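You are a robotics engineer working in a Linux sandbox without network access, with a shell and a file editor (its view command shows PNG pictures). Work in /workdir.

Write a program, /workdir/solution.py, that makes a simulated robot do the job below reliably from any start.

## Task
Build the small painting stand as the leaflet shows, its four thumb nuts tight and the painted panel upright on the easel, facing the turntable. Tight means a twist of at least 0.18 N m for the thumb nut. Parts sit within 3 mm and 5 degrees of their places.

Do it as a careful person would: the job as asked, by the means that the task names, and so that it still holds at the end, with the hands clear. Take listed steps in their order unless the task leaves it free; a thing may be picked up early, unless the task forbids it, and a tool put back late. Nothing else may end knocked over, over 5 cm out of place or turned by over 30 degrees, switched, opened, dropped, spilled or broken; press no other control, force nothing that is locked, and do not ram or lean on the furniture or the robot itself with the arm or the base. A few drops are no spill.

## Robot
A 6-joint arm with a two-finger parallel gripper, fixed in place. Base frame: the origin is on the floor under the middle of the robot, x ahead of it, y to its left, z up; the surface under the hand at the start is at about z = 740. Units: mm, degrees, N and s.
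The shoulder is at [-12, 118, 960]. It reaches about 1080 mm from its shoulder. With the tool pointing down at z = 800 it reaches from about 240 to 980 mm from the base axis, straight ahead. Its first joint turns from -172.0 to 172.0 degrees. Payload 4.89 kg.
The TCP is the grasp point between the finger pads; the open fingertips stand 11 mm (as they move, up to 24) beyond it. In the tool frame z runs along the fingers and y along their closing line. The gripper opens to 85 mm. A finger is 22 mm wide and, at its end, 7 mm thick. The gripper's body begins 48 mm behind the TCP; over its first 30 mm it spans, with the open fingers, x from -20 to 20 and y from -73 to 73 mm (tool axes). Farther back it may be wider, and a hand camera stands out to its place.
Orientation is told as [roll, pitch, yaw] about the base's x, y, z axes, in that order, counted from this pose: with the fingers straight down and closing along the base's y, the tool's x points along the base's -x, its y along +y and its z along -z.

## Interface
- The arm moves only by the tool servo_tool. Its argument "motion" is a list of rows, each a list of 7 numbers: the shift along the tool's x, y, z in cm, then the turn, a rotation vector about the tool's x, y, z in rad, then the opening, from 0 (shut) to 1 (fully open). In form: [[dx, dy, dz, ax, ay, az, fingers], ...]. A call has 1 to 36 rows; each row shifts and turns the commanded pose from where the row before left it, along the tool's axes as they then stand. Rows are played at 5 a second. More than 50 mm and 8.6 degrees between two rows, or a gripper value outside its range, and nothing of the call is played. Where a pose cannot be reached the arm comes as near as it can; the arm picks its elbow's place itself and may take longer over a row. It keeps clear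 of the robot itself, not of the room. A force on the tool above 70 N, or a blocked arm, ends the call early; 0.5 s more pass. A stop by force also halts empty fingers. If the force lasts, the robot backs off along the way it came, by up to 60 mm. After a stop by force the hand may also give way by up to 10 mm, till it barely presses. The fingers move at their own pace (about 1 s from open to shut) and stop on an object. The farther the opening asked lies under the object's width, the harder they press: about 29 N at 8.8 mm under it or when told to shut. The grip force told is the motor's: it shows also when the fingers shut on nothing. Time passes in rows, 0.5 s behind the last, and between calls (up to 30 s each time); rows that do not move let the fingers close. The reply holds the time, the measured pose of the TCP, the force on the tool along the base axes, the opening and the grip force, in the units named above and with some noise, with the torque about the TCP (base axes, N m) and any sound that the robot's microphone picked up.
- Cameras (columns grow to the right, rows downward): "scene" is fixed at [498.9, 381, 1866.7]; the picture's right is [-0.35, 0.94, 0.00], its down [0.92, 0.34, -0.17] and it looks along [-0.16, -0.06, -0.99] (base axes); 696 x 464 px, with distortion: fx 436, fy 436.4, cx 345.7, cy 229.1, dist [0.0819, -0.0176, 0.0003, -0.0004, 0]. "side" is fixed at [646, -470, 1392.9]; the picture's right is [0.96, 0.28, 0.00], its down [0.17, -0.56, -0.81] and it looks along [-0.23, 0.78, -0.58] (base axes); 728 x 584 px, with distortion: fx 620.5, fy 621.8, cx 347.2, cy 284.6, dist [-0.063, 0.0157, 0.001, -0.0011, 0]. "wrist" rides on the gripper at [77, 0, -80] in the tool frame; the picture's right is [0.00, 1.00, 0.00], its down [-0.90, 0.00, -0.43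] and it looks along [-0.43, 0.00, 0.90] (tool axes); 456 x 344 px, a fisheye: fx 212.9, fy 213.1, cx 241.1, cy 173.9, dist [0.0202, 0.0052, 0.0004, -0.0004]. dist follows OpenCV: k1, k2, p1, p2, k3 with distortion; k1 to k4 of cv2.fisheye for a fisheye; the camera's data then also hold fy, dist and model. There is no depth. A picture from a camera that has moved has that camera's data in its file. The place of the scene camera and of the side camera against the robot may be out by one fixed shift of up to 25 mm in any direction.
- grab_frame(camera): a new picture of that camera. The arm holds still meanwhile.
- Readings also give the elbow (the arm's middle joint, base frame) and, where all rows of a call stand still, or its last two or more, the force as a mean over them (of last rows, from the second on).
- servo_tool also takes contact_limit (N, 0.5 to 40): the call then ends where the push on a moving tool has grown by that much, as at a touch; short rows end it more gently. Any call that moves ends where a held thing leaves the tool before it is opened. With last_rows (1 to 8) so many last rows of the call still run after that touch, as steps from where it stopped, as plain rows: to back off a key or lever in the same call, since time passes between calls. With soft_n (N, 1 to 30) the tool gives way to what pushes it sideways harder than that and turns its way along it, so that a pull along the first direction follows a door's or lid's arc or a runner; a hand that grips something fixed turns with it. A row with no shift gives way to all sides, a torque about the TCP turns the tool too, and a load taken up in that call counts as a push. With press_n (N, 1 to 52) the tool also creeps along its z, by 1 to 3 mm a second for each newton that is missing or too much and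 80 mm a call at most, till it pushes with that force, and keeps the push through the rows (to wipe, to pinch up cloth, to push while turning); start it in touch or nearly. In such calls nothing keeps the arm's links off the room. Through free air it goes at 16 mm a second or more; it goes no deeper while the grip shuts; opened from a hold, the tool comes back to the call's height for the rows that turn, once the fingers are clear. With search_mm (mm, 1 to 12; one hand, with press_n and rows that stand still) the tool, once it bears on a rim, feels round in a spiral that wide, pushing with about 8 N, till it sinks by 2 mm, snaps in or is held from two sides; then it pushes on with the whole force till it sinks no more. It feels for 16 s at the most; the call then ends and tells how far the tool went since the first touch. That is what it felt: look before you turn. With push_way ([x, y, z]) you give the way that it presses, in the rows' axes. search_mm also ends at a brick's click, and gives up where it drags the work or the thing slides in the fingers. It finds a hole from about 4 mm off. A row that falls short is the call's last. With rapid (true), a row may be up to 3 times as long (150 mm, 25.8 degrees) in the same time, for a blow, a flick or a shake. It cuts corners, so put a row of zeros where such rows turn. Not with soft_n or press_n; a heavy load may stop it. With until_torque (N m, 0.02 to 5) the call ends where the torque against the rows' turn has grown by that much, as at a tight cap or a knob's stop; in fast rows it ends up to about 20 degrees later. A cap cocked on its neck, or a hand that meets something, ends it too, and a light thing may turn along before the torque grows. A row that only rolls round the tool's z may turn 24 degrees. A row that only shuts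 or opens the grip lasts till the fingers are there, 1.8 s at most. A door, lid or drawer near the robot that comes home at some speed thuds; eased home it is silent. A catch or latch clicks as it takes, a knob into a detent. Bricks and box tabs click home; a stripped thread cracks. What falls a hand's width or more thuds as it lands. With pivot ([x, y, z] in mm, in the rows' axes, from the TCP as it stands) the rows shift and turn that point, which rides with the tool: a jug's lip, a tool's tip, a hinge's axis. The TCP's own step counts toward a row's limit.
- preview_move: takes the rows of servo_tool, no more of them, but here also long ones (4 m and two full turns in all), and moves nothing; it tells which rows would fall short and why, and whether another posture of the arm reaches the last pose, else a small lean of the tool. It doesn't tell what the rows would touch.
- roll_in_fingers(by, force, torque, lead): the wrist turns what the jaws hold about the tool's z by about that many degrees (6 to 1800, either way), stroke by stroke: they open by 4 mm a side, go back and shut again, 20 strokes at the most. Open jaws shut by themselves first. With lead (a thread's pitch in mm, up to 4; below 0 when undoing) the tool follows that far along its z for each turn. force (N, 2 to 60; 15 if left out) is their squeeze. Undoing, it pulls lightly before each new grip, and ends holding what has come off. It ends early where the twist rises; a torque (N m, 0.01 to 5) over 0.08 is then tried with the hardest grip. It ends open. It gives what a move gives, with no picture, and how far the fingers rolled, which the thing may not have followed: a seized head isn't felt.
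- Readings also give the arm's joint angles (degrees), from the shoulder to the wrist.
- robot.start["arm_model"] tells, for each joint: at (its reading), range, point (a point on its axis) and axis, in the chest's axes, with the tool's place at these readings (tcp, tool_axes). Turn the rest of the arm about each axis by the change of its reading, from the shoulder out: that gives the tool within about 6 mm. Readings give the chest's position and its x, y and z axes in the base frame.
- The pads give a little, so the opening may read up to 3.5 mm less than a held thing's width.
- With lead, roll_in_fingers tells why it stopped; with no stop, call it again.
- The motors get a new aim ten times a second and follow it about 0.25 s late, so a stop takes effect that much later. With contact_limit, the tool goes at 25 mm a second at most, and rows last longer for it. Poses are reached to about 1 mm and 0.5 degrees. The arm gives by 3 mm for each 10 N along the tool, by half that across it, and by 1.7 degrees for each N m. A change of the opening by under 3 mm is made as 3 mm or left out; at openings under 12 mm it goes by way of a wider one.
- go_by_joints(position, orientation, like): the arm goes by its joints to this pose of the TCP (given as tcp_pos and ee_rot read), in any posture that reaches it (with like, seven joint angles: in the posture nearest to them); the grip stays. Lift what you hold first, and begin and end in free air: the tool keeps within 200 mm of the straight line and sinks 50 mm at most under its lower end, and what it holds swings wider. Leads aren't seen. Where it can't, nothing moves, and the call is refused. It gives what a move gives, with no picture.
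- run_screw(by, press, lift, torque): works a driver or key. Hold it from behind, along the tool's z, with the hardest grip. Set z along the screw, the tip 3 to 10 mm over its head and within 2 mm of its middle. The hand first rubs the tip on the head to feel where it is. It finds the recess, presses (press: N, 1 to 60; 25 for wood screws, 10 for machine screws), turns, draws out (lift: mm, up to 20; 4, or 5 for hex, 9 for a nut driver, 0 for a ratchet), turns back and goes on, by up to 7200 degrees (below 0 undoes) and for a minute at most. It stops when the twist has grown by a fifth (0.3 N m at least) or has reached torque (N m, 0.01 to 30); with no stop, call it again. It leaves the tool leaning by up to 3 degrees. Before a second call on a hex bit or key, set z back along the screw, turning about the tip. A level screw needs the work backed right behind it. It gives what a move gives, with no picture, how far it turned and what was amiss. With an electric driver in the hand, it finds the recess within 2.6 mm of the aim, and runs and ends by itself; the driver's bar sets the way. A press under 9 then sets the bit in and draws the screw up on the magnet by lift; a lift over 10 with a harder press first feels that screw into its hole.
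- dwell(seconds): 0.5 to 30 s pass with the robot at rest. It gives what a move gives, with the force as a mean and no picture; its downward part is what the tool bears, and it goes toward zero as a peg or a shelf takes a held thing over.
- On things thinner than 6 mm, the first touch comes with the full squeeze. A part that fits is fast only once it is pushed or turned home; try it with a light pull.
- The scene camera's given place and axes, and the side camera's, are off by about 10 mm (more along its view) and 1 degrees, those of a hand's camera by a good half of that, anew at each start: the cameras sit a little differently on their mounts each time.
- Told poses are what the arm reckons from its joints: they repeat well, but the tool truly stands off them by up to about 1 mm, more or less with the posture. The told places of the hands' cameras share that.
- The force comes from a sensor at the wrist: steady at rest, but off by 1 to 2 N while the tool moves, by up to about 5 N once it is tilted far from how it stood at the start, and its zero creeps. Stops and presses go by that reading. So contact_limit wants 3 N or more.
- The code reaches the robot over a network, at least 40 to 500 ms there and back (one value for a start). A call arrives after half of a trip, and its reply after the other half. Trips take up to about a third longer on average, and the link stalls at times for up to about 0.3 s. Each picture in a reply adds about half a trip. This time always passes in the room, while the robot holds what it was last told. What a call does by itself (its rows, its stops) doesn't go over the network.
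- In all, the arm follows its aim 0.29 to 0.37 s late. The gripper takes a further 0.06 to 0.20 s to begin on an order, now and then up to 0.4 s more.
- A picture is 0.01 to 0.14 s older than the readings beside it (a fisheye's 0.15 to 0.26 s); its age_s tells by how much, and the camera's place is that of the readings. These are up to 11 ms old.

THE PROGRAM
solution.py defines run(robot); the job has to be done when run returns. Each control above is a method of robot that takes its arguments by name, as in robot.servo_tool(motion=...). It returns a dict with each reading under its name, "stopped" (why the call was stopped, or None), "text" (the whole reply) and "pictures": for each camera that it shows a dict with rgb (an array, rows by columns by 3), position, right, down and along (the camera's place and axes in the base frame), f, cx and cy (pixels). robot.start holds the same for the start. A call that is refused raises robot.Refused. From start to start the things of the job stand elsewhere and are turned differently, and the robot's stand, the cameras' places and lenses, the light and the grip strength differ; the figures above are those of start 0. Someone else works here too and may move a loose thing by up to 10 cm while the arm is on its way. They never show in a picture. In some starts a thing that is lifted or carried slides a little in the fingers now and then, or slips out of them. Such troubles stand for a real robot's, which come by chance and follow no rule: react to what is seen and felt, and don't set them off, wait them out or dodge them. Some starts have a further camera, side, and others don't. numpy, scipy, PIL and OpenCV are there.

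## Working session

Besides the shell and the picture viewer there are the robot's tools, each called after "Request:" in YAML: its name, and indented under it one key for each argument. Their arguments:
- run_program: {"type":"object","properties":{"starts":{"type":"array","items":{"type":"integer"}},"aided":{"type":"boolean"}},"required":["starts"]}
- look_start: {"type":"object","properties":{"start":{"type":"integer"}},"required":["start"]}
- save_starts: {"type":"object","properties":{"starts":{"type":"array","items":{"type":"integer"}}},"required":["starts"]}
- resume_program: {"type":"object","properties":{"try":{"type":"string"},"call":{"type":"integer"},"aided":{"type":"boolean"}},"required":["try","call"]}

Start 0 reads:
time: 0.0
tcp_pos: [378.1, 352.8, 1043.7]
ee_rot: [0.1, 0.0, -0.1]
wrist_force: [0.0, 0.0, 0.0]
wrist_torque: [0.0, 0.0, 0.0]
gripper_width: 85.1
finger_force: 0.1
joint angles: [31.6, -3.2, 0.0, 107.8, 104.6, 90.0, 31.6]
elbow: [36.0, -7.0, 1383.9]
chest position: [0.0, 0.0, 960.1]
chest axes: [[1.0, 0.0, 0.0], [0.0, 1.0, 0.0], [0.0, 0.0, 1.0]]
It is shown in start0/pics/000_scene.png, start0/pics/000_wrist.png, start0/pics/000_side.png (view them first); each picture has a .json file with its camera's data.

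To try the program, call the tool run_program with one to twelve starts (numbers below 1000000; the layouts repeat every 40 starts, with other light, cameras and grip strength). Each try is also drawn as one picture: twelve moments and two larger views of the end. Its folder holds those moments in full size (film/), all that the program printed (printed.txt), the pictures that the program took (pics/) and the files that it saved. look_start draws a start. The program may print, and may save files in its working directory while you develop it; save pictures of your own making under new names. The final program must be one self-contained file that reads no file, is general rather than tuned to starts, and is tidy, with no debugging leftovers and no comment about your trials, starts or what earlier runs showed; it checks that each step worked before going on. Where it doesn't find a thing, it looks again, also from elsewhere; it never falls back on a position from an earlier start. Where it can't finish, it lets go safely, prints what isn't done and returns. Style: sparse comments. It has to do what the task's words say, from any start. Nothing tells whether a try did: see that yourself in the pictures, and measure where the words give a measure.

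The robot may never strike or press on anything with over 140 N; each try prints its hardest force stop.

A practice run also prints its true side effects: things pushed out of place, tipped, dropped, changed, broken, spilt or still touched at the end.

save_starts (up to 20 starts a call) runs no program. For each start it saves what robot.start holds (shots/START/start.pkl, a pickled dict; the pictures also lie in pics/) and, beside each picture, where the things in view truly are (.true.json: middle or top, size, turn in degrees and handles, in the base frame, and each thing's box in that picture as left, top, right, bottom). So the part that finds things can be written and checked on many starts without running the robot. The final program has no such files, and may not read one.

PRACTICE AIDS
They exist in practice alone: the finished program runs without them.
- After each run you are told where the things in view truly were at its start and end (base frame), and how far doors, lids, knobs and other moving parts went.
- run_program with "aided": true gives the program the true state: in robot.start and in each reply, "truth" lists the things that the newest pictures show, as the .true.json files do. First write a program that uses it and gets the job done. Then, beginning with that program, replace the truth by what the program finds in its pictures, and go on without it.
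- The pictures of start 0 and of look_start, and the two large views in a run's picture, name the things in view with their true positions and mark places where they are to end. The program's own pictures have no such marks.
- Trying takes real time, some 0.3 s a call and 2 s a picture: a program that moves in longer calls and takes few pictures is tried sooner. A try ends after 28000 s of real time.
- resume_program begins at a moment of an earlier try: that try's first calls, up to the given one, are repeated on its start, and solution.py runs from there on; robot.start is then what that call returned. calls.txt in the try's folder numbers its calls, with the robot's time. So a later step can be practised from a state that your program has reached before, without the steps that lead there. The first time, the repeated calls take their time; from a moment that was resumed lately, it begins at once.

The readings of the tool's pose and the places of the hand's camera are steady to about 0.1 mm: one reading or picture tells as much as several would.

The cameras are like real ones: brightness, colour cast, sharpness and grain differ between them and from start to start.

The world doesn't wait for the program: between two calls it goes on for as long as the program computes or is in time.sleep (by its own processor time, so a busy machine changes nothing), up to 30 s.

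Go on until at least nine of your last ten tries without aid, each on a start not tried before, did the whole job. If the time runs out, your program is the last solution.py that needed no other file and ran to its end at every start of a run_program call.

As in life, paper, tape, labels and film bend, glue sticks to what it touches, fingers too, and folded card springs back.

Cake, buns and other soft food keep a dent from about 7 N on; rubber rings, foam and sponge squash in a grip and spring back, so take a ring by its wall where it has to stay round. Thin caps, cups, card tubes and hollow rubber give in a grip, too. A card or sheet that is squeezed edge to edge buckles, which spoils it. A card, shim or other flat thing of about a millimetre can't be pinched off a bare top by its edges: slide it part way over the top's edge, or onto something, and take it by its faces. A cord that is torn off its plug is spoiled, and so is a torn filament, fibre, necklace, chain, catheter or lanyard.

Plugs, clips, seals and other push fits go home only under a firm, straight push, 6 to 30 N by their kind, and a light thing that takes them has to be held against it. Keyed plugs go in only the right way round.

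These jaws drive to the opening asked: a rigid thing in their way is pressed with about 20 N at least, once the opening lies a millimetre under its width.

```bash
cd /workdir; ls -laR . | head -50; for f in start0/pics/*.json; do echo $f; cat $f; echo; done; nproc; free -g; python3 -V
```

```text
.:
total 16
drwxr-xr-x  4 agent agent 4096 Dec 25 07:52 .
drwxr-xr-x 22 root  root  4096 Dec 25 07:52 ..
drwxr-xr-x  2 agent agent 4096 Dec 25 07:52 pics
drwxr-xr-x  3 agent agent 4096 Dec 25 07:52 start0

./pics:
total 8
drwxr-xr-x 2 agent agent 4096 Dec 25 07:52 .
drwxr-xr-x 4 agent agent 4096 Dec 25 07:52 ..

./start0:
total 12
drwxr-xr-x 3 agent agent 4096 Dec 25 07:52 .
drwxr-xr-x 4 agent agent 4096 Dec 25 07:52 ..
drwxr-xr-x 2 agent agent 4096 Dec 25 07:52 pics

./start0/pics:
total 1296
drwxr-xr-x 2 agent agent   4096 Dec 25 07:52 .
drwxr-xr-x 3 agent agent   4096 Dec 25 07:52 ..
-rw-r--r-- 1 agent agent    275 Jan  1  1970 000_scene.json
-rw-r--r-- 1 agent agent 474054 Jan  1  1970 000_scene.png
-rw-r--r-- 1 agent agent    273 Jan  1  1970 000_side.json
-rw-r--r-- 1 agent agent 573459 Jan  1  1970 000_side.png
-rw-r--r-- 1 agent agent    265 Jan  1  1970 000_wrist.json
-rw-r--r-- 1 agent agent 250695 Jan  1  1970 000_wrist.png
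start0/pics/000_scene.json
{"position": [498.9, 381.0, 1866.7], "right": [-0.3455, 0.9384, 0.0], "down": [0.9248, 0.3405, -0.1698], "along": [-0.1593, -0.0586, -0.9855], "f": 436.0, "cx": 345.7, "cy": 229.1, "fy": 436.4, "dist": [0.0819, -0.0176, 0.0003, -0.0004, 0], "model": "radial", "age_s": 0.088}
start0/pics/000_side.json
{"position": [646.0, -470.0, 1392.9], "right": [0.9586, 0.2848, 0.0], "down": [0.1654, -0.5566, -0.8142], "along": [-0.2319, 0.7805, -0.5806], "f": 620.5, "cx": 347.2, "cy": 284.6, "fy": 621.8, "dist": [-0.063, 0.0157, 0.001, -0.0011, 0], "model": "radial", "age_s": 0.092}
start0/pics/000_wrist.json
{"position": [299.9, 352.2, 1124.0], "right": [0.0022, 1.0, 0.0024], "down": [0.9018, -0.003, 0.432], "along": [0.432, 0.0013, -0.9019], "f": 212.9, "cx": 241.1, "cy": 173.9, "fy": 213.1, "dist": [0.0202, 0.0052, 0.0004, -0.0004], "model": "fisheye", "age_s": 0.22}
2
               total        used        free      shared  buff/cache   available
Mem:               3           0           3           0           0           3
Swap:              0           0           0
Python 3.13.15
```

View /workdir/start0/pics/000_scene.png

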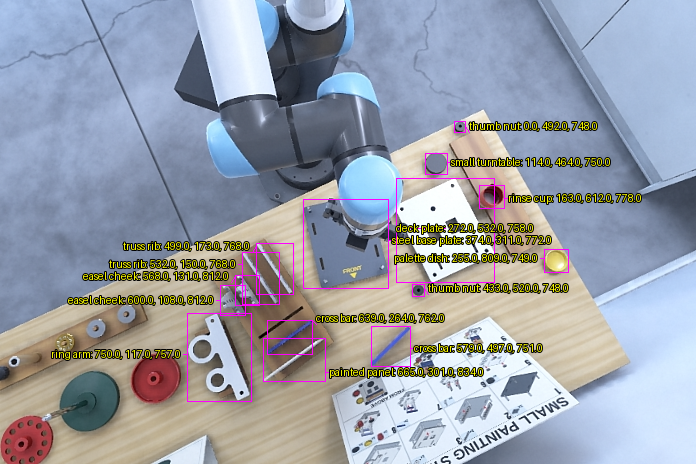

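View /workdir/start0/pics/000_wrist.png

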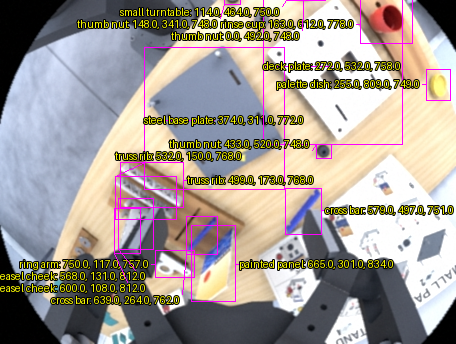

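View /workdir/start0/pics/000_side.png

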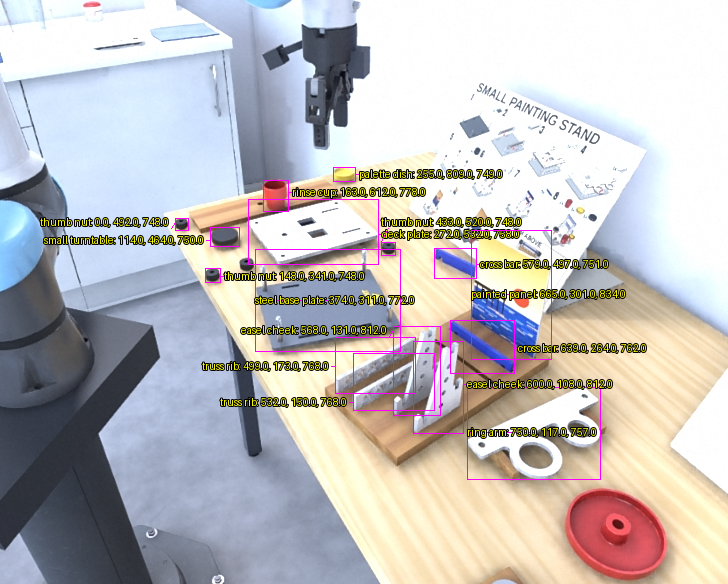

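Request:
save_starts:
  starts: [0,1,2,3,4,5,6,7,8,9,10,11,12,13,14,15,16,17,18,19]

```text
shots/0: start.pkl, pics/000_scene.true.json, pics/000_wrist.true.json, pics/000_side.true.json
shots/1: start.pkl, pics/000_scene.true.json, pics/000_wrist.true.json, pics/000_side.true.json
shots/2: start.pkl, pics/000_scene.true.json, pics/000_wrist.true.json, pics/000_side.true.json
shots/3: start.pkl, pics/000_scene.true.json, pics/000_wrist.true.json, pics/000_side.true.json
shots/4: start.pkl, pics/000_scene.true.json, pics/000_wrist.true.json, pics/000_side.true.json
shots/5: start.pkl, pics/000_scene.true.json, pics/000_wrist.true.json, pics/000_side.true.json
shots/6: start.pkl, pics/000_scene.true.json, pics/000_wrist.true.json, pics/000_side.true.json
shots/7: start.pkl, pics/000_scene.true.json, pics/000_wrist.true.json, pics/000_side.true.json
shots/8: start.pkl, pics/000_scene.true.json, pics/000_wrist.true.json, pics/000_side.true.json
shots/9: start.pkl, pics/000_scene.true.json, pics/000_wrist.true.json, pics/000_side.true.json
shots/10: start.pkl, pics/000_scene.true.json, pics/000_wrist.true.json, pics/000_side.true.json
shots/11: start.pkl, pics/000_scene.true.json, pics/000_wrist.true.json, pics/000_side.true.json
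shots/12: start.pkl, pics/000_scene.true.json, pics/000_wrist.true.json, pics/000_side.true.json
shots/13: start.pkl, pics/000_scene.true.json, pics/000_wrist.true.json, pics/000_side.true.json
shots/14: start.pkl, pics/000_scene.true.json, pics/000_wrist.true.json, pics/000_side.true.json
shots/15: start.pkl, pics/000_scene.true.json, pics/000_wrist.true.json, pics/000_side.true.json
shots/16: start.pkl, pics/000_scene.true.json, pics/000_wrist.true.json, pics/000_side.true.json
shots/17: start.pkl, pics/000_scene.true.json, pics/000_wrist.true.json, pics/000_side.true.json
shots/18: start.pkl, pics/000_scene.true.json, pics/000_wrist.true.json, pics/000_side.true.json
shots/19: start.pkl, pics/000_scene.true.json, pics/000_wrist.true.json, pics/000_side.true.json
```

```bash
cd /workdir; ls -R shots | head -40; cat shots/0/pics/*scene*.true.json; pip list 2>/dev/null
```

```text
shots:
0
1
10
11
12
13
14
15
16
17
18
19
2
3
4
5
6
7
8
9

shots/0:
pics
start.pkl

shots/0/pics:
000_scene.json
000_scene.png
000_scene.true.json
000_side.json
000_side.png
000_side.true.json
000_wrist.json
000_wrist.png
000_wrist.true.json

shots/1:
pics
start.pkl
{"time_s": 0.0, "things": [{"name": "steel base plate", "centre": [374.0, 311.0, 772.0], "size": [170.0, 210.0, 64.0], "yaw": 123.0, "tilt": 0, "foot_top_z": [740.0, 804.0], "box": [303, 199, 388, 288]}, {"name": "truss rib", "centre": [499.0, 173.0, 768.0], "size": [6.0, 144.0, 31.0], "yaw": -36.0, "tilt": 0, "foot_top_z": [753.0, 784.0], "box": [256, 243, 293, 294]}, {"name": "truss rib", "centre": [532.0, 150.0, 768.0], "size": [6.0, 144.0, 31.0], "yaw": -36.0, "tilt": 0, "foot_top_z": [753.0, 784.0], "box": [242, 252, 279, 304]}, {"name": "deck plate", "centre": [272.0, 532.0, 758.0], "size": [170.0, 210.0, 8.0], "yaw": -46.0,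 "tilt": 0, "foot_top_z": [754.0, 762.0], "box": [396, 178, 494, 282]}, {"name": "ring arm", "centre": [750.0, 117.0, 757.0], "size": [94.0, 204.0, 6.0], "yaw": -45.0, "tilt": 0, "foot_top_z": [754.0, 760.0], "box": [187, 313, 251, 401]}, {"name": "easel cheek", "centre": [568.0, 131.0, 812.0], "size": [6.0, 80.0, 132.0], "yaw": -36.0, "tilt": 0, "foot_top_z": [746.0, 878.0], "box": [235, 275, 259, 305]}, {"name": "easel cheek", "centre": [600.0, 108.0, 812.0], "size": [6.0, 80.0, 132.0], "yaw": -36.0, "tilt": 0, "foot_top_z": [746.0, 878.0], "box": [220, 285, 245, 315]}, {"name": "cross bar", "centre": [579.0, 497.0, 751.0], "size": [124.0, 6.0, 22.0], "yaw": -28.0, "tilt": 0, "foot_top_z": [740.0, 762.0], "box": [371, 326, 410, 366]}, {"name": "cross bar", "centre": [639.0, 264.0, 762.0], "size": [124.0, 6.0, 22.0], "yaw": -36.0, "tilt": 0, "foot_top_z": [751.0, 773.0], "box": [267, 320, 312, 354]}, {"name": "small turntable", "centre": [114.0, 464.0, 750.0], "size": [54.0, 54.0, 20.0], "yaw": 26.0, "tilt": 0, "foot_top_z": [740.0, 760.0], "box": [425, 153, 447, 174]}, {"name": "rinse cup", "centre": [163.0, 612.0, 778.0], "size": [50.0, 50.0, 52.0], "yaw": 38.0, "tilt": 0, "foot_top_z": [752.0, 804.0], "box": [479, 185, 504, 208]}, {"name": "palette dish", "centre": [255.0, 809.0, 749.0], "size": [52.0, 52.0, 19.0], "yaw": 57.0, "tilt": 0, "foot_top_z": [740.0, 759.0], "box": [544, 249, 568, 272]}, {"name": "painted panel", "centre": [665.0, 301.0, 834.0], "size": [127.0, 4.0, 178.0], "yaw": -36.0, "tilt": 3, "foot_top_z": [745.0, 923.0], "box": [263, 338, 325, 381]}, {"name": "thumb nut", "centre": [0.0, 492.0, 748.0], "size": [26.0, 26.0, 16.0], "yaw": 96.0, "tilt": 0, "foot_top_z": [740.0, 756.0], "box": [454, 121, 465, 132]}, {"name": "thumb nut", "centre": [148.0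, 341.0, 748.0], "size": [26.0, 26.0, 16.0], "yaw": -49.0, "tilt": 0, "foot_top_z": [740.0, 756.0]}, {"name": "thumb nut", "centre": [433.0, 520.0, 748.0], "size": [26.0, 26.0, 16.0], "yaw": -143.0, "tilt": 0, "foot_top_z": [740.0, 756.0], "box": [412, 284, 424, 296]}]}
```

Request:
save_starts:
  starts: [20,21,22,23,24,25,26,27,28,29,30,31,32,33,34,35,36,37,38,39]

```text
shots/20: start.pkl, pics/000_scene.true.json, pics/000_wrist.true.json, pics/000_side.true.json
shots/21: start.pkl, pics/000_scene.true.json, pics/000_wrist.true.json, pics/000_side.true.json
shots/22: start.pkl, pics/000_scene.true.json, pics/000_wrist.true.json, pics/000_side.true.json
shots/23: start.pkl, pics/000_scene.true.json, pics/000_wrist.true.json, pics/000_side.true.json
shots/24: start.pkl, pics/000_scene.true.json, pics/000_wrist.true.json, pics/000_side.true.json
shots/25: start.pkl, pics/000_scene.true.json, pics/000_wrist.true.json, pics/000_side.true.json
shots/26: start.pkl, pics/000_scene.true.json, pics/000_wrist.true.json, pics/000_side.true.json
shots/27: start.pkl, pics/000_scene.true.json, pics/000_wrist.true.json, pics/000_side.true.json
shots/28: start.pkl, pics/000_scene.true.json, pics/000_wrist.true.json, pics/000_side.true.json
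shots/29: start.pkl, pics/000_scene.true.json, pics/000_wrist.true.json, pics/000_side.true.json
shots/30: start.pkl, pics/000_scene.true.json, pics/000_wrist.true.json, pics/000_side.true.json
shots/31: start.pkl, pics/000_scene.true.json, pics/000_wrist.true.json, pics/000_side.true.json
shots/32: start.pkl, pics/000_scene.true.json, pics/000_wrist.true.json, pics/000_side.true.json
shots/33: start.pkl, pics/000_scene.true.json, pics/000_wrist.true.json, pics/000_side.true.json
shots/34: start.pkl, pics/000_scene.true.json, pics/000_wrist.true.json, pics/000_side.true.json
shots/35: start.pkl, pics/000_scene.true.json, pics/000_wrist.true.json, pics/000_side.true.json
shots/36: start.pkl, pics/000_scene.true.json, pics/000_wrist.true.json, pics/000_side.true.json
shots/37: start.pkl, pics/000_scene.true.json, pics/000_wrist.true.json, pics/000_side.true.json
shots/38: start.pkl, pics/000_scene.true.json, pics/000_wrist.true.json, pics/000_side.true.json
shots/39: start.pkl, pics/000_scene.true.json, pics/000_wrist.true.json, pics/000_side.true.json
```

```bash
cd /workdir; python3 -c "
import pickle,numpy as np
s=pickle.load(open('shots/0/start.pkl','rb'))
for k,v in s.items():
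    if k=='pictures':
        for c,p in v.items():
            print(c,{a:(b if a!='rgb' else b.shape) for a,b in p.items()})
    else: print(k,v)
import cv2,scipy;print(cv2.__version__,scipy.__version__,np.__version__)
"; cat shots/0/pics/*side*.true.json; which gcc g++ cc; python3 -c "import matplotlib" ; python3 -c "import numba"; python3 -c "import mujoco"
```

```text
stopped None
text time: 0.0
tcp_pos: [378.1, 352.8, 1043.7]
ee_rot: [0.1, 0.0, -0.1]
wrist_force: [0.0, 0.0, 0.0]
wrist_torque: [0.0, 0.0, 0.0]
gripper_width: 85.1
finger_force: 0.1
joint angles: [31.6, -3.2, 0.0, 107.8, 104.6, 90.0, 31.6]
elbow: [36.0, -7.0, 1383.9]
chest position: [0.0, 0.0, 960.1]
chest axes: [[1.0, 0.0, 0.0], [0.0, 1.0, 0.0], [0.0, 0.0, 1.0]]
time 0.0
tcp_pos [378.1, 352.8, 1043.7]
ee_rot [0.1, 0.0, -0.1]
wrist_force [0.0, 0.0, 0.0]
wrist_torque [0.0, 0.0, 0.0]
gripper_width 85.1
finger_force 0.1
joint angles [31.6, -3.2, 0.0, 107.8, 104.6, 90.0, 31.6]
elbow [36.0, -7.0, 1383.9]
chest position [0.0, 0.0, 960.1]
chest axes [[1.0, 0.0, 0.0], [0.0, 1.0, 0.0], [0.0, 0.0, 1.0]]
scene {'position': array([ 498.9,  381. , 1866.7]), 'right': array([-0.3455,  0.9384,  0.    ]), 'down': array([ 0.9248,  0.3405, -0.1698]), 'along': array([-0.1593, -0.0586, -0.9855]), 'f': 436.0, 'cx': 345.7, 'cy': 229.1, 'fy': 436.4, 'dist': array([ 0.0819, -0.0176,  0.0003, -0.0004,  0.    ]), 'model': 'radial', 'age_s': 0.088, 'rgb': (464, 696, 3)}
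wrist {'position': array([ 299.9,  352.2, 1124. ]), 'right': array([0.0022, 1.    , 0.0024]), 'down': array([ 0.9018, -0.003 ,  0.432 ]), 'along': array([ 0.432 ,  0.0013, -0.9019]), 'f': 212.9, 'cx': 241.1, 'cy': 173.9, 'fy': 213.1, 'dist': array([ 0.0202,  0.0052,  0.0004, -0.0004]), 'model': 'fisheye', 'age_s': 0.22, 'rgb': (344, 456, 3)}
side {'position': array([ 646. , -470. , 1392.9]), 'right': array([0.9586, 0.2848, 0.    ]), 'down': array([ 0.1654, -0.5566, -0.8142]), 'along': array([-0.2319,  0.7805, -0.5806]), 'f': 620.5, 'cx': 347.2, 'cy': 284.6, 'fy': 621.8, 'dist': array([-0.063 ,  0.0157,  0.001 , -0.0011,  0.    ]), 'model': 'radial', 'age_s': 0.092, 'rgb': (584, 728, 3)}
arm_model {'at': [31.55, -3.23, 0.0, 107.81, 104.61, 89.96, 31.61], 'range': [[-170.0, 170.0], [-95.0, 112.0], [0.0, 0.0], [2.0, 164.0], [-66.0, 273.0], [-170.0, 170.0], [-175.0, 175.0]], 'point': [[60.0, 0.0, 0.0], [-12.2, 117.6, 0.0], [-12.2, 117.6, 0.0], [35.9, -6.6, 424.3], [359.2, 191.9, 325.7], [292.8, 300.2, 325.7], [378.0, 352.6, 225.7]], 'axis': [[0.0, 0.0, 1.0], [-0.5233, 0.8522, 0.0], [0.0, 0.0, 0.0], [-0.5233, 0.8522, 0.0], [0.5233, -0.8522, 0.0], [-0.8522, -0.5233, -0.0006], [0.0001, 0.001, -1.0]], 'slides': [False, False, False, False, False, False, False], 'tcp': [378.0, 352.7, 83.7], 'tool_axes': [[-1.0, 0.001, -0.0001], [0.001, 1.0, 0.001], [0.0001, 0.001, -1.0]]}
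4.12.0 1.16.1 2.3.5
{"time_s": 0.0, "things": [{"name": "steel base plate", "centre": [374.0, 311.0, 772.0], "size": [170.0, 210.0, 64.0], "yaw": 123.0, "tilt": 0, "foot_top_z": [740.0, 804.0], "box": [255, 249, 400, 351]}, {"name": "truss rib", "centre": [499.0, 173.0, 768.0], "size": [6.0, 144.0, 31.0], "yaw": -36.0, "tilt": 0, "foot_top_z": [753.0, 784.0], "box": [335, 337, 415, 393]}, {"name": "truss rib", "centre": [532.0, 150.0, 768.0], "size": [6.0, 144.0, 31.0], "yaw": -36.0, "tilt": 0, "foot_top_z": [753.0, 784.0], "box": [353, 353, 434, 410]}, {"name": "deck plate", "centre": [272.0, 532.0, 758.0], "size": [170.0, 210.0, 8.0], "yaw": -46.0, "tilt": 0, "foot_top_z": [754.0, 762.0], "box": [248, 199, 378, 264]}, {"name": "ring arm", "centre": [750.0, 117.0, 757.0], "size": [94.0, 204.0, 6.0], "yaw": -45.0, "tilt": 0, "foot_top_z": [754.0, 760.0], "box": [467, 387, 600, 479]}, {"name": "easel cheek", "centre": [568.0, 131.0, 812.0], "size": [6.0, 80.0, 132.0], "yaw": -36.0, "tilt": 0, "foot_top_z": [746.0, 878.0], "box": [393, 326, 440, 415]}, {"name": "easel cheek", "centre": [600.0, 108.0, 812.0], "size": [6.0, 80.0, 132.0], "yaw": -36.0, "tilt": 0, "foot_top_z": [746.0, 878.0], "box": [413, 341, 463, 433]}, {"name": "cross bar", "centre": [579.0, 497.0, 751.0], "size": [124.0, 6.0, 22.0], "yaw": -28.0, "tilt": 0, "foot_top_z": [740.0, 762.0], "box": [434, 248, 476, 278]}, {"name": "cross bar", "centre": [639.0, 264.0, 762.0], "size": [124.0, 6.0, 22.0], "yaw": -36.0, "tilt": 0, "foot_top_z": [751.0, 773.0], "box": [450, 320, 514, 373]}, {"name": "small turntable", "centre": [114.0, 464.0, 750.0], "size": [54.0, 54.0, 20.0], "yaw": 26.0, "tilt": 0, "foot_top_z": [740.0, 760.0], "box": [210, 227, 239, 246]}, {"name": "rinse cup", "centre": [163.0, 612.0, 778.0],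 "size": [50.0, 50.0, 52.0], "yaw": 38.0, "tilt": 0, "foot_top_z": [752.0, 804.0], "box": [263, 180, 288, 211]}, {"name": "palette dish", "centre": [255.0, 809.0, 749.0], "size": [52.0, 52.0, 19.0], "yaw": 57.0, "tilt": 0, "foot_top_z": [740.0, 759.0], "box": [333, 167, 355, 181]}, {"name": "painted panel", "centre": [665.0, 301.0, 834.0], "size": [127.0, 4.0, 178.0], "yaw": -36.0, "tilt": 3, "foot_top_z": [745.0, 923.0], "box": [471, 230, 551, 359]}, {"name": "thumb nut", "centre": [0.0, 492.0, 748.0], "size": [26.0, 26.0, 16.0], "yaw": 96.0, "tilt": 0, "foot_top_z": [740.0, 756.0], "box": [175, 218, 188, 230]}, {"name": "thumb nut", "centre": [148.0, 341.0, 748.0], "size": [26.0, 26.0, 16.0], "yaw": -49.0, "tilt": 0, "foot_top_z": [740.0, 756.0], "box": [205, 268, 220, 282]}, {"name": "thumb nut", "centre": [433.0, 520.0, 748.0], "size": [26.0, 26.0, 16.0], "yaw": -143.0, "tilt": 0, "foot_top_z": [740.0, 756.0], "box": [381, 242, 395, 255]}]}which: no gcc in (/usr/local/sbin:/usr/local/bin:/usr/sbin:/usr/bin:/sbin:/bin)
which: no g++ in (/usr/local/sbin:/usr/local/bin:/usr/sbin:/usr/bin:/sbin:/bin)
which: no cc in (/usr/local/sbin:/usr/local/bin:/usr/sbin:/usr/bin:/sbin:/bin)
Traceback (most recent call last):
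  File "<string>", line 1, in <module>
    import matplotlib
ModuleNotFoundError: No module named 'matplotlib'
Traceback (most recent call last):
  File "<string>", line 1, in <module>
    import numba
ModuleNotFoundError: No module named 'numba'
```

```bash
cd /workdir; mkdir -p tmp; cat > tmp/ov.py <<'E'
import pickle,numpy as np,cv2,sys
def load(i): return pickle.load(open(f'/workdir/shots/{i}/start.pkl','rb'))
for g in range(0,40,6):
    ims=[]
    for i in range(g,min(g+6,40)):
        s=load(i); im=s['pictures']['scene']['rgb'][:,:,::-1].copy()
        im=cv2.resize(im,(696,464))
        cv2.putText(im,str(i),(10,30),0,1,(0,0,255),2); ims.append(im)
    while len(ims)<6: ims.append(ims[0]*0)
    cv2.imwrite(f'/workdir/tmp/ov{g}.png',np.vstack([np.hstack(ims[0:2]),np.hstack(ims[2:4]),np.hstack(ims[4:6])]))
for i in range(40):
    s=load(i); print(i,s['tcp_pos'],s['ee_rot'],s['arm_model']['point'][0],s['chest position'],[(c,p['rgb'].shape[:2],round(p['f'])) for c,p in s['pictures'].items()], s['pictures']['scene']['position'])
s=load(0)
cv2.imwrite('/workdir/tmp/a.png',cv2.resize(s['pictures']['side']['rgb'][60:500,160:680,::-1],None,fx=3,fy=3,interpolation=cv2.INTER_CUBIC))
E
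python3 tmp/ov.py
```

```text
0 [378.1, 352.8, 1043.7] [0.1, 0.0, -0.1] [60.0, 0.0, 0.0] [0.0, 0.0, 960.1] [('scene', (464, 696), 436), ('wrist', (344, 456), 213), ('side', (584, 728), 620)] [ 498.9  381.  1866.7]
1 [356.9, 350.6, 994.8] [0.0, 0.1, 0.0] [60.0, 0.0, 0.0] [0.0, -0.0, 960.1] [('scene', (464, 696), 614), ('wrist', (344, 456), 213), ('side', (584, 728), 612)] [ 252.1  -90.7 2127.2]
2 [265.5, 517.7, 1083.5] [0.0, 0.0, 0.0] [60.0, 0.0, 0.0] [0.1, -0.0, 960.3] [('scene', (464, 696), 510), ('wrist', (344, 456), 213), ('side', (584, 728), 608)] [ 247.8  617.2 2198.8]
3 [253.3, 559.6, 1032.9] [0.0, 0.0, 0.0] [60.0, 0.0, 0.0] [0.1, 0.1, 960.1] [('scene', (464, 696), 614), ('wrist', (344, 456), 213), ('side', (584, 728), 640)] [ 177.5  337.1 2210.6]
4 [519.6, 362.7, 1018.1] [0.0, 0.0, 0.0] [60.0, 0.0, 0.0] [-0.0, -0.1, 959.9] [('scene', (464, 696), 456), ('wrist', (344, 456), 213), ('side', (584, 728), 685)] [ 352.5  558.2 1885. ]
5 [365.2, 278.1, 1079.8] [0.0, 0.0, 0.0] [60.0, 0.0, 0.0] [0.2, 0.1, 960.0] [('scene', (464, 696), 555), ('wrist', (344, 456), 213), ('side', (584, 728), 560)] [ 591.2  529.3 1852.3]
6 [398.1, 505.2, 1077.3] [0.0, -0.1, 0.0] [60.0, 0.0, 0.0] [-0.0, 0.0, 960.1] [('scene', (464, 696), 483), ('wrist', (344, 456), 213), ('side', (584, 728), 540)] [ 456.6  694.3 1816.7]
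7 [560.5, -220.0, 999.9] [0.0, 0.0, 0.1] [60.0, 0.0, 0.0] [0.1, -0.1, 959.9] [('scene', (464, 696), 488), ('wrist', (344, 456), 213), ('side', (584, 728), 646)] [ 308.6   11.4 1878.9]
8 [384.6, 399.6, 1087.2] [0.0, 0.0, 0.1] [60.0, 0.0, 0.0] [-0.1, 0.1, 960.1] [('scene', (464, 696), 444), ('wrist', (344, 456), 213), ('side', (584, 728), 576)] [-106.2  347.6 1815.9]
9 [236.3, 418.2, 1043.6] [0.0, 0.0, 0.0] [60.0, 0.0, 0.0] [0.1, 0.1, 960.0] [('scene', (464, 696), 468), ('wrist', (344, 456), 213), ('side', (584, 728), 594)] [ 128.4  348.3 1814.8]
10 [128.3, 419.5, 1075.2] [0.0, 0.0, 0.0] [60.0, 0.0, 0.0] [0.2, 0.1, 960.0] [('scene', (464, 696), 508), ('wrist', (344, 456), 213), ('side', (584, 728), 613)] [ 161.6  312.3 1849.2]
11 [423.8, 199.2, 1034.8] [0.0, 0.0, 0.0] [60.0, 0.0, 0.0] [0.1, 0.1, 960.1] [('scene', (464, 696), 498), ('wrist', (344, 456), 213), ('side', (584, 728), 614)] [ 369.7    4.2 1808.5]
12 [298.4, 506.9, 1040.3] [0.1, 0.0, 0.4] [60.0, 0.0, 0.0] [0.1, 0.0, 959.8] [('scene', (464, 696), 449), ('wrist', (344, 456), 213), ('side', (584, 728), 574)] [ 384.1  690.2 1827.3]
13 [429.1, 226.7, 1051.0] [0.0, 0.0, 0.0] [60.0, 0.0, 0.0] [-0.1, 0.0, 960.2] [('scene', (464, 696), 614), ('wrist', (344, 456), 213), ('side', (584, 728), 662)] [ 485.6  407.3 2203.1]
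14 [66.4, 643.3, 1034.4] [0.0, 0.0, 0.0] [60.0, 0.0, 0.0] [-0.0, -0.1, 960.0] [('scene', (464, 696), 463), ('wrist', (344, 456), 213), ('side', (584, 728), 760)] [ 447.5  423.1 1839.8]
15 [584.5, -6.6, 1088.0] [0.1, 0.1, -0.1] [60.0, 0.0, 0.0] [0.1, -0.0, 960.0] [('scene', (464, 696), 375), ('wrist', (344, 456), 213), ('side', (584, 728), 760)] [ 182.9  264.5 1849.6]
16 [444.3, 442.3, 1020.0] [0.0, 0.0, 0.0] [60.0, 0.0, 0.0] [-0.1, 0.0, 959.9] [('scene', (464, 696), 614), ('wrist', (344, 456), 213), ('side', (584, 728), 760)] [ 469.2  859.8 2133.7]
17 [512.9, 226.7, 997.8] [0.0, 0.0, 0.1] [60.0, 0.0, 0.0] [0.1, -0.2, 959.9] [('scene', (464, 696), 466), ('wrist', (344, 456), 213), ('side', (584, 728), 639)] [ 305.9   87.  1878.8]
18 [443.7, 386.2, 1089.4] [0.1, 0.0, -0.2] [60.0, 0.0, 0.0] [-0.1, -0.1, 960.0] [('scene', (464, 696), 479), ('wrist', (344, 456), 213), ('side', (584, 728), 646)] [ 446.1  131.1 1837.9]
19 [565.4, 303.9, 1058.4] [0.0, -0.1, 0.1] [60.0, 0.0, 0.0] [0.0, 0.2, 960.1] [('scene', (464, 696), 494), ('wrist', (344, 456), 213), ('side', (584, 728), 760)] [ 167.6  439.1 1811.4]
20 [46.7, 536.8, 1014.7] [0.0, 0.0, 0.0] [60.0, 0.0, 0.0] [0.0, 0.1, 960.2] [('scene', (464, 696), 478), ('wrist', (344, 456), 213), ('side', (584, 728), 730)] [ 289.   358.  1824.3]
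21 [538.4, 133.9, 1060.3] [0.0, 0.0, 0.0] [60.0, 0.0, 0.0] [-0.1, 0.1, 960.2] [('scene', (464, 696), 422), ('wrist', (344, 456), 213), ('side', (584, 728), 760)] [ 115.6  441.3 1806.4]
22 [492.4, -291.0, 1030.7] [0.0, -0.1, 0.0] [60.0, 0.0, 0.0] [0.1, 0.2, 960.0] [('scene', (464, 696), 567), ('wrist', (344, 456), 213), ('side', (584, 728), 596)] [ 415.8  -59.7 1825. ]
23 [258.3, 450.4, 1082.1] [0.0, 0.0, 0.1] [60.0, 0.0, 0.0] [-0.1, 0.1, 960.2] [('scene', (464, 696), 346), ('wrist', (344, 456), 213), ('side', (584, 728), 760)] [ 169.7  424.6 1810.5]
24 [317.1, 391.6, 996.1] [0.0, 0.0, 0.0] [60.0, 0.0, 0.0] [-0.1, -0.0, 960.0] [('scene', (464, 696), 614), ('wrist', (344, 456), 213), ('side', (584, 728), 718)] [ 219.6   32.2 2146.2]
25 [386.3, 463.0, 1058.2] [-0.1, 0.1, 0.1] [60.0, 0.0, 0.0] [0.0, 0.3, 960.1] [('scene', (464, 696), 519), ('wrist', (344, 456), 213), ('side', (584, 728), 653)] [ 590.9  622.7 1793.4]
26 [134.3, 626.3, 1071.3] [0.0, 0.0, 0.0] [60.0, 0.0, 0.0] [0.1, 0.1, 959.9] [('scene', (464, 696), 439), ('wrist', (344, 456), 213), ('side', (584, 728), 760)] [ 507.7  113.3 1819.3]
27 [-18.1, 492.1, 1030.7] [0.1, 0.0, 0.1] [60.0, 0.0, 0.0] [0.0, -0.3, 959.9] [('scene', (464, 696), 540), ('wrist', (344, 456), 213), ('side', (584, 728), 760)] [  68.6  360.1 1845.3]
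28 [530.3, 180.8, 1020.8] [0.0, 0.0, 0.0] [60.0, 0.0, 0.0] [0.1, 0.1, 960.0] [('scene', (464, 696), 486), ('wrist', (344, 456), 213), ('side', (584, 728), 760)] [ 108.3  358.5 1803.1]
29 [222.7, 468.4, 1008.9] [0.0, 0.0, 0.1] [60.0, 0.0, 0.0] [0.1, 0.2, 960.1] [('scene', (464, 696), 588), ('wrist', (344, 456), 213), ('side', (584, 728), 558)] [-105.3  119.3 2114.9]
30 [504.5, 341.5, 1025.6] [0.1, 0.1, 0.0] [60.0, 0.0, 0.0] [0.1, -0.0, 959.9] [('scene', (464, 696), 461), ('wrist', (344, 456), 213), ('side', (584, 728), 760)] [ 647.3  386.9 1784.7]
31 [601.3, 69.0, 1000.3] [0.0, 0.0, -0.1] [60.0, 0.0, 0.0] [0.0, 0.1, 960.1] [('scene', (464, 696), 614), ('wrist', (344, 456), 213), ('side', (584, 728), 589)] [ 272.1  330.4 2205.8]
32 [592.5, 55.9, 1032.6] [0.0, 0.0, 0.0] [60.0, 0.0, 0.0] [-0.1, -0.2, 960.1] [('scene', (464, 696), 503), ('wrist', (344, 456), 213), ('side', (584, 728), 650)] [ 120.2  270.7 1789.9]
33 [112.5, 575.1, 1035.4] [0.0, 0.0, 0.0] [60.0, 0.0, 0.0] [-0.1, 0.0, 959.9] [('scene', (464, 696), 544), ('wrist', (344, 456), 213), ('side', (584, 728), 760)] [ 421.2  659.2 2214. ]
34 [366.5, 367.0, 1033.2] [0.0, 0.0, 0.0] [60.0, 0.0, 0.0] [0.1, -0.0, 960.0] [('scene', (464, 696), 538), ('wrist', (344, 456), 213), ('side', (584, 728), 562)] [ 430.   585.5 1847.7]
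35 [105.6, 537.7, 1000.8] [0.1, 0.0, 0.0] [60.0, 0.0, 0.0] [-0.2, 0.1, 960.0] [('scene', (464, 696), 412), ('wrist', (344, 456), 213), ('side', (584, 728), 662)] [ 575.4  380.7 1837.4]
36 [272.0, 349.2, 1024.7] [0.0, 0.3, 0.0] [60.0, 0.0, 0.0] [-0.0, -0.0, 960.0] [('scene', (464, 696), 614), ('wrist', (344, 456), 213), ('side', (584, 728), 578)] [ 126.7  -27.5 2155.9]
37 [612.1, 134.3, 996.5] [0.0, 0.0, 0.1] [60.0, 0.0, 0.0] [-0.0, 0.0, 960.1] [('scene', (464, 696), 482), ('wrist', (344, 456), 213), ('side', (584, 728), 632)] [ 182.5  362.2 1843.8]
38 [239.6, 591.7, 1093.1] [-0.1, 0.0, 0.0] [60.0, 0.0, 0.0] [0.0, 0.0, 959.9] [('scene', (464, 696), 441), ('wrist', (344, 456), 213), ('side', (584, 728), 760)] [ 463.1  171.7 1862.3]
39 [248.2, 373.1, 1013.6] [-0.1, 0.0, -0.1] [60.0, 0.0, 0.0] [-0.0, 0.1, 959.9] [('scene', (464, 696), 478), ('wrist', (344, 456), 213), ('side', (584, 728), 673)] [ 236.1  375.1 1867.8]
```

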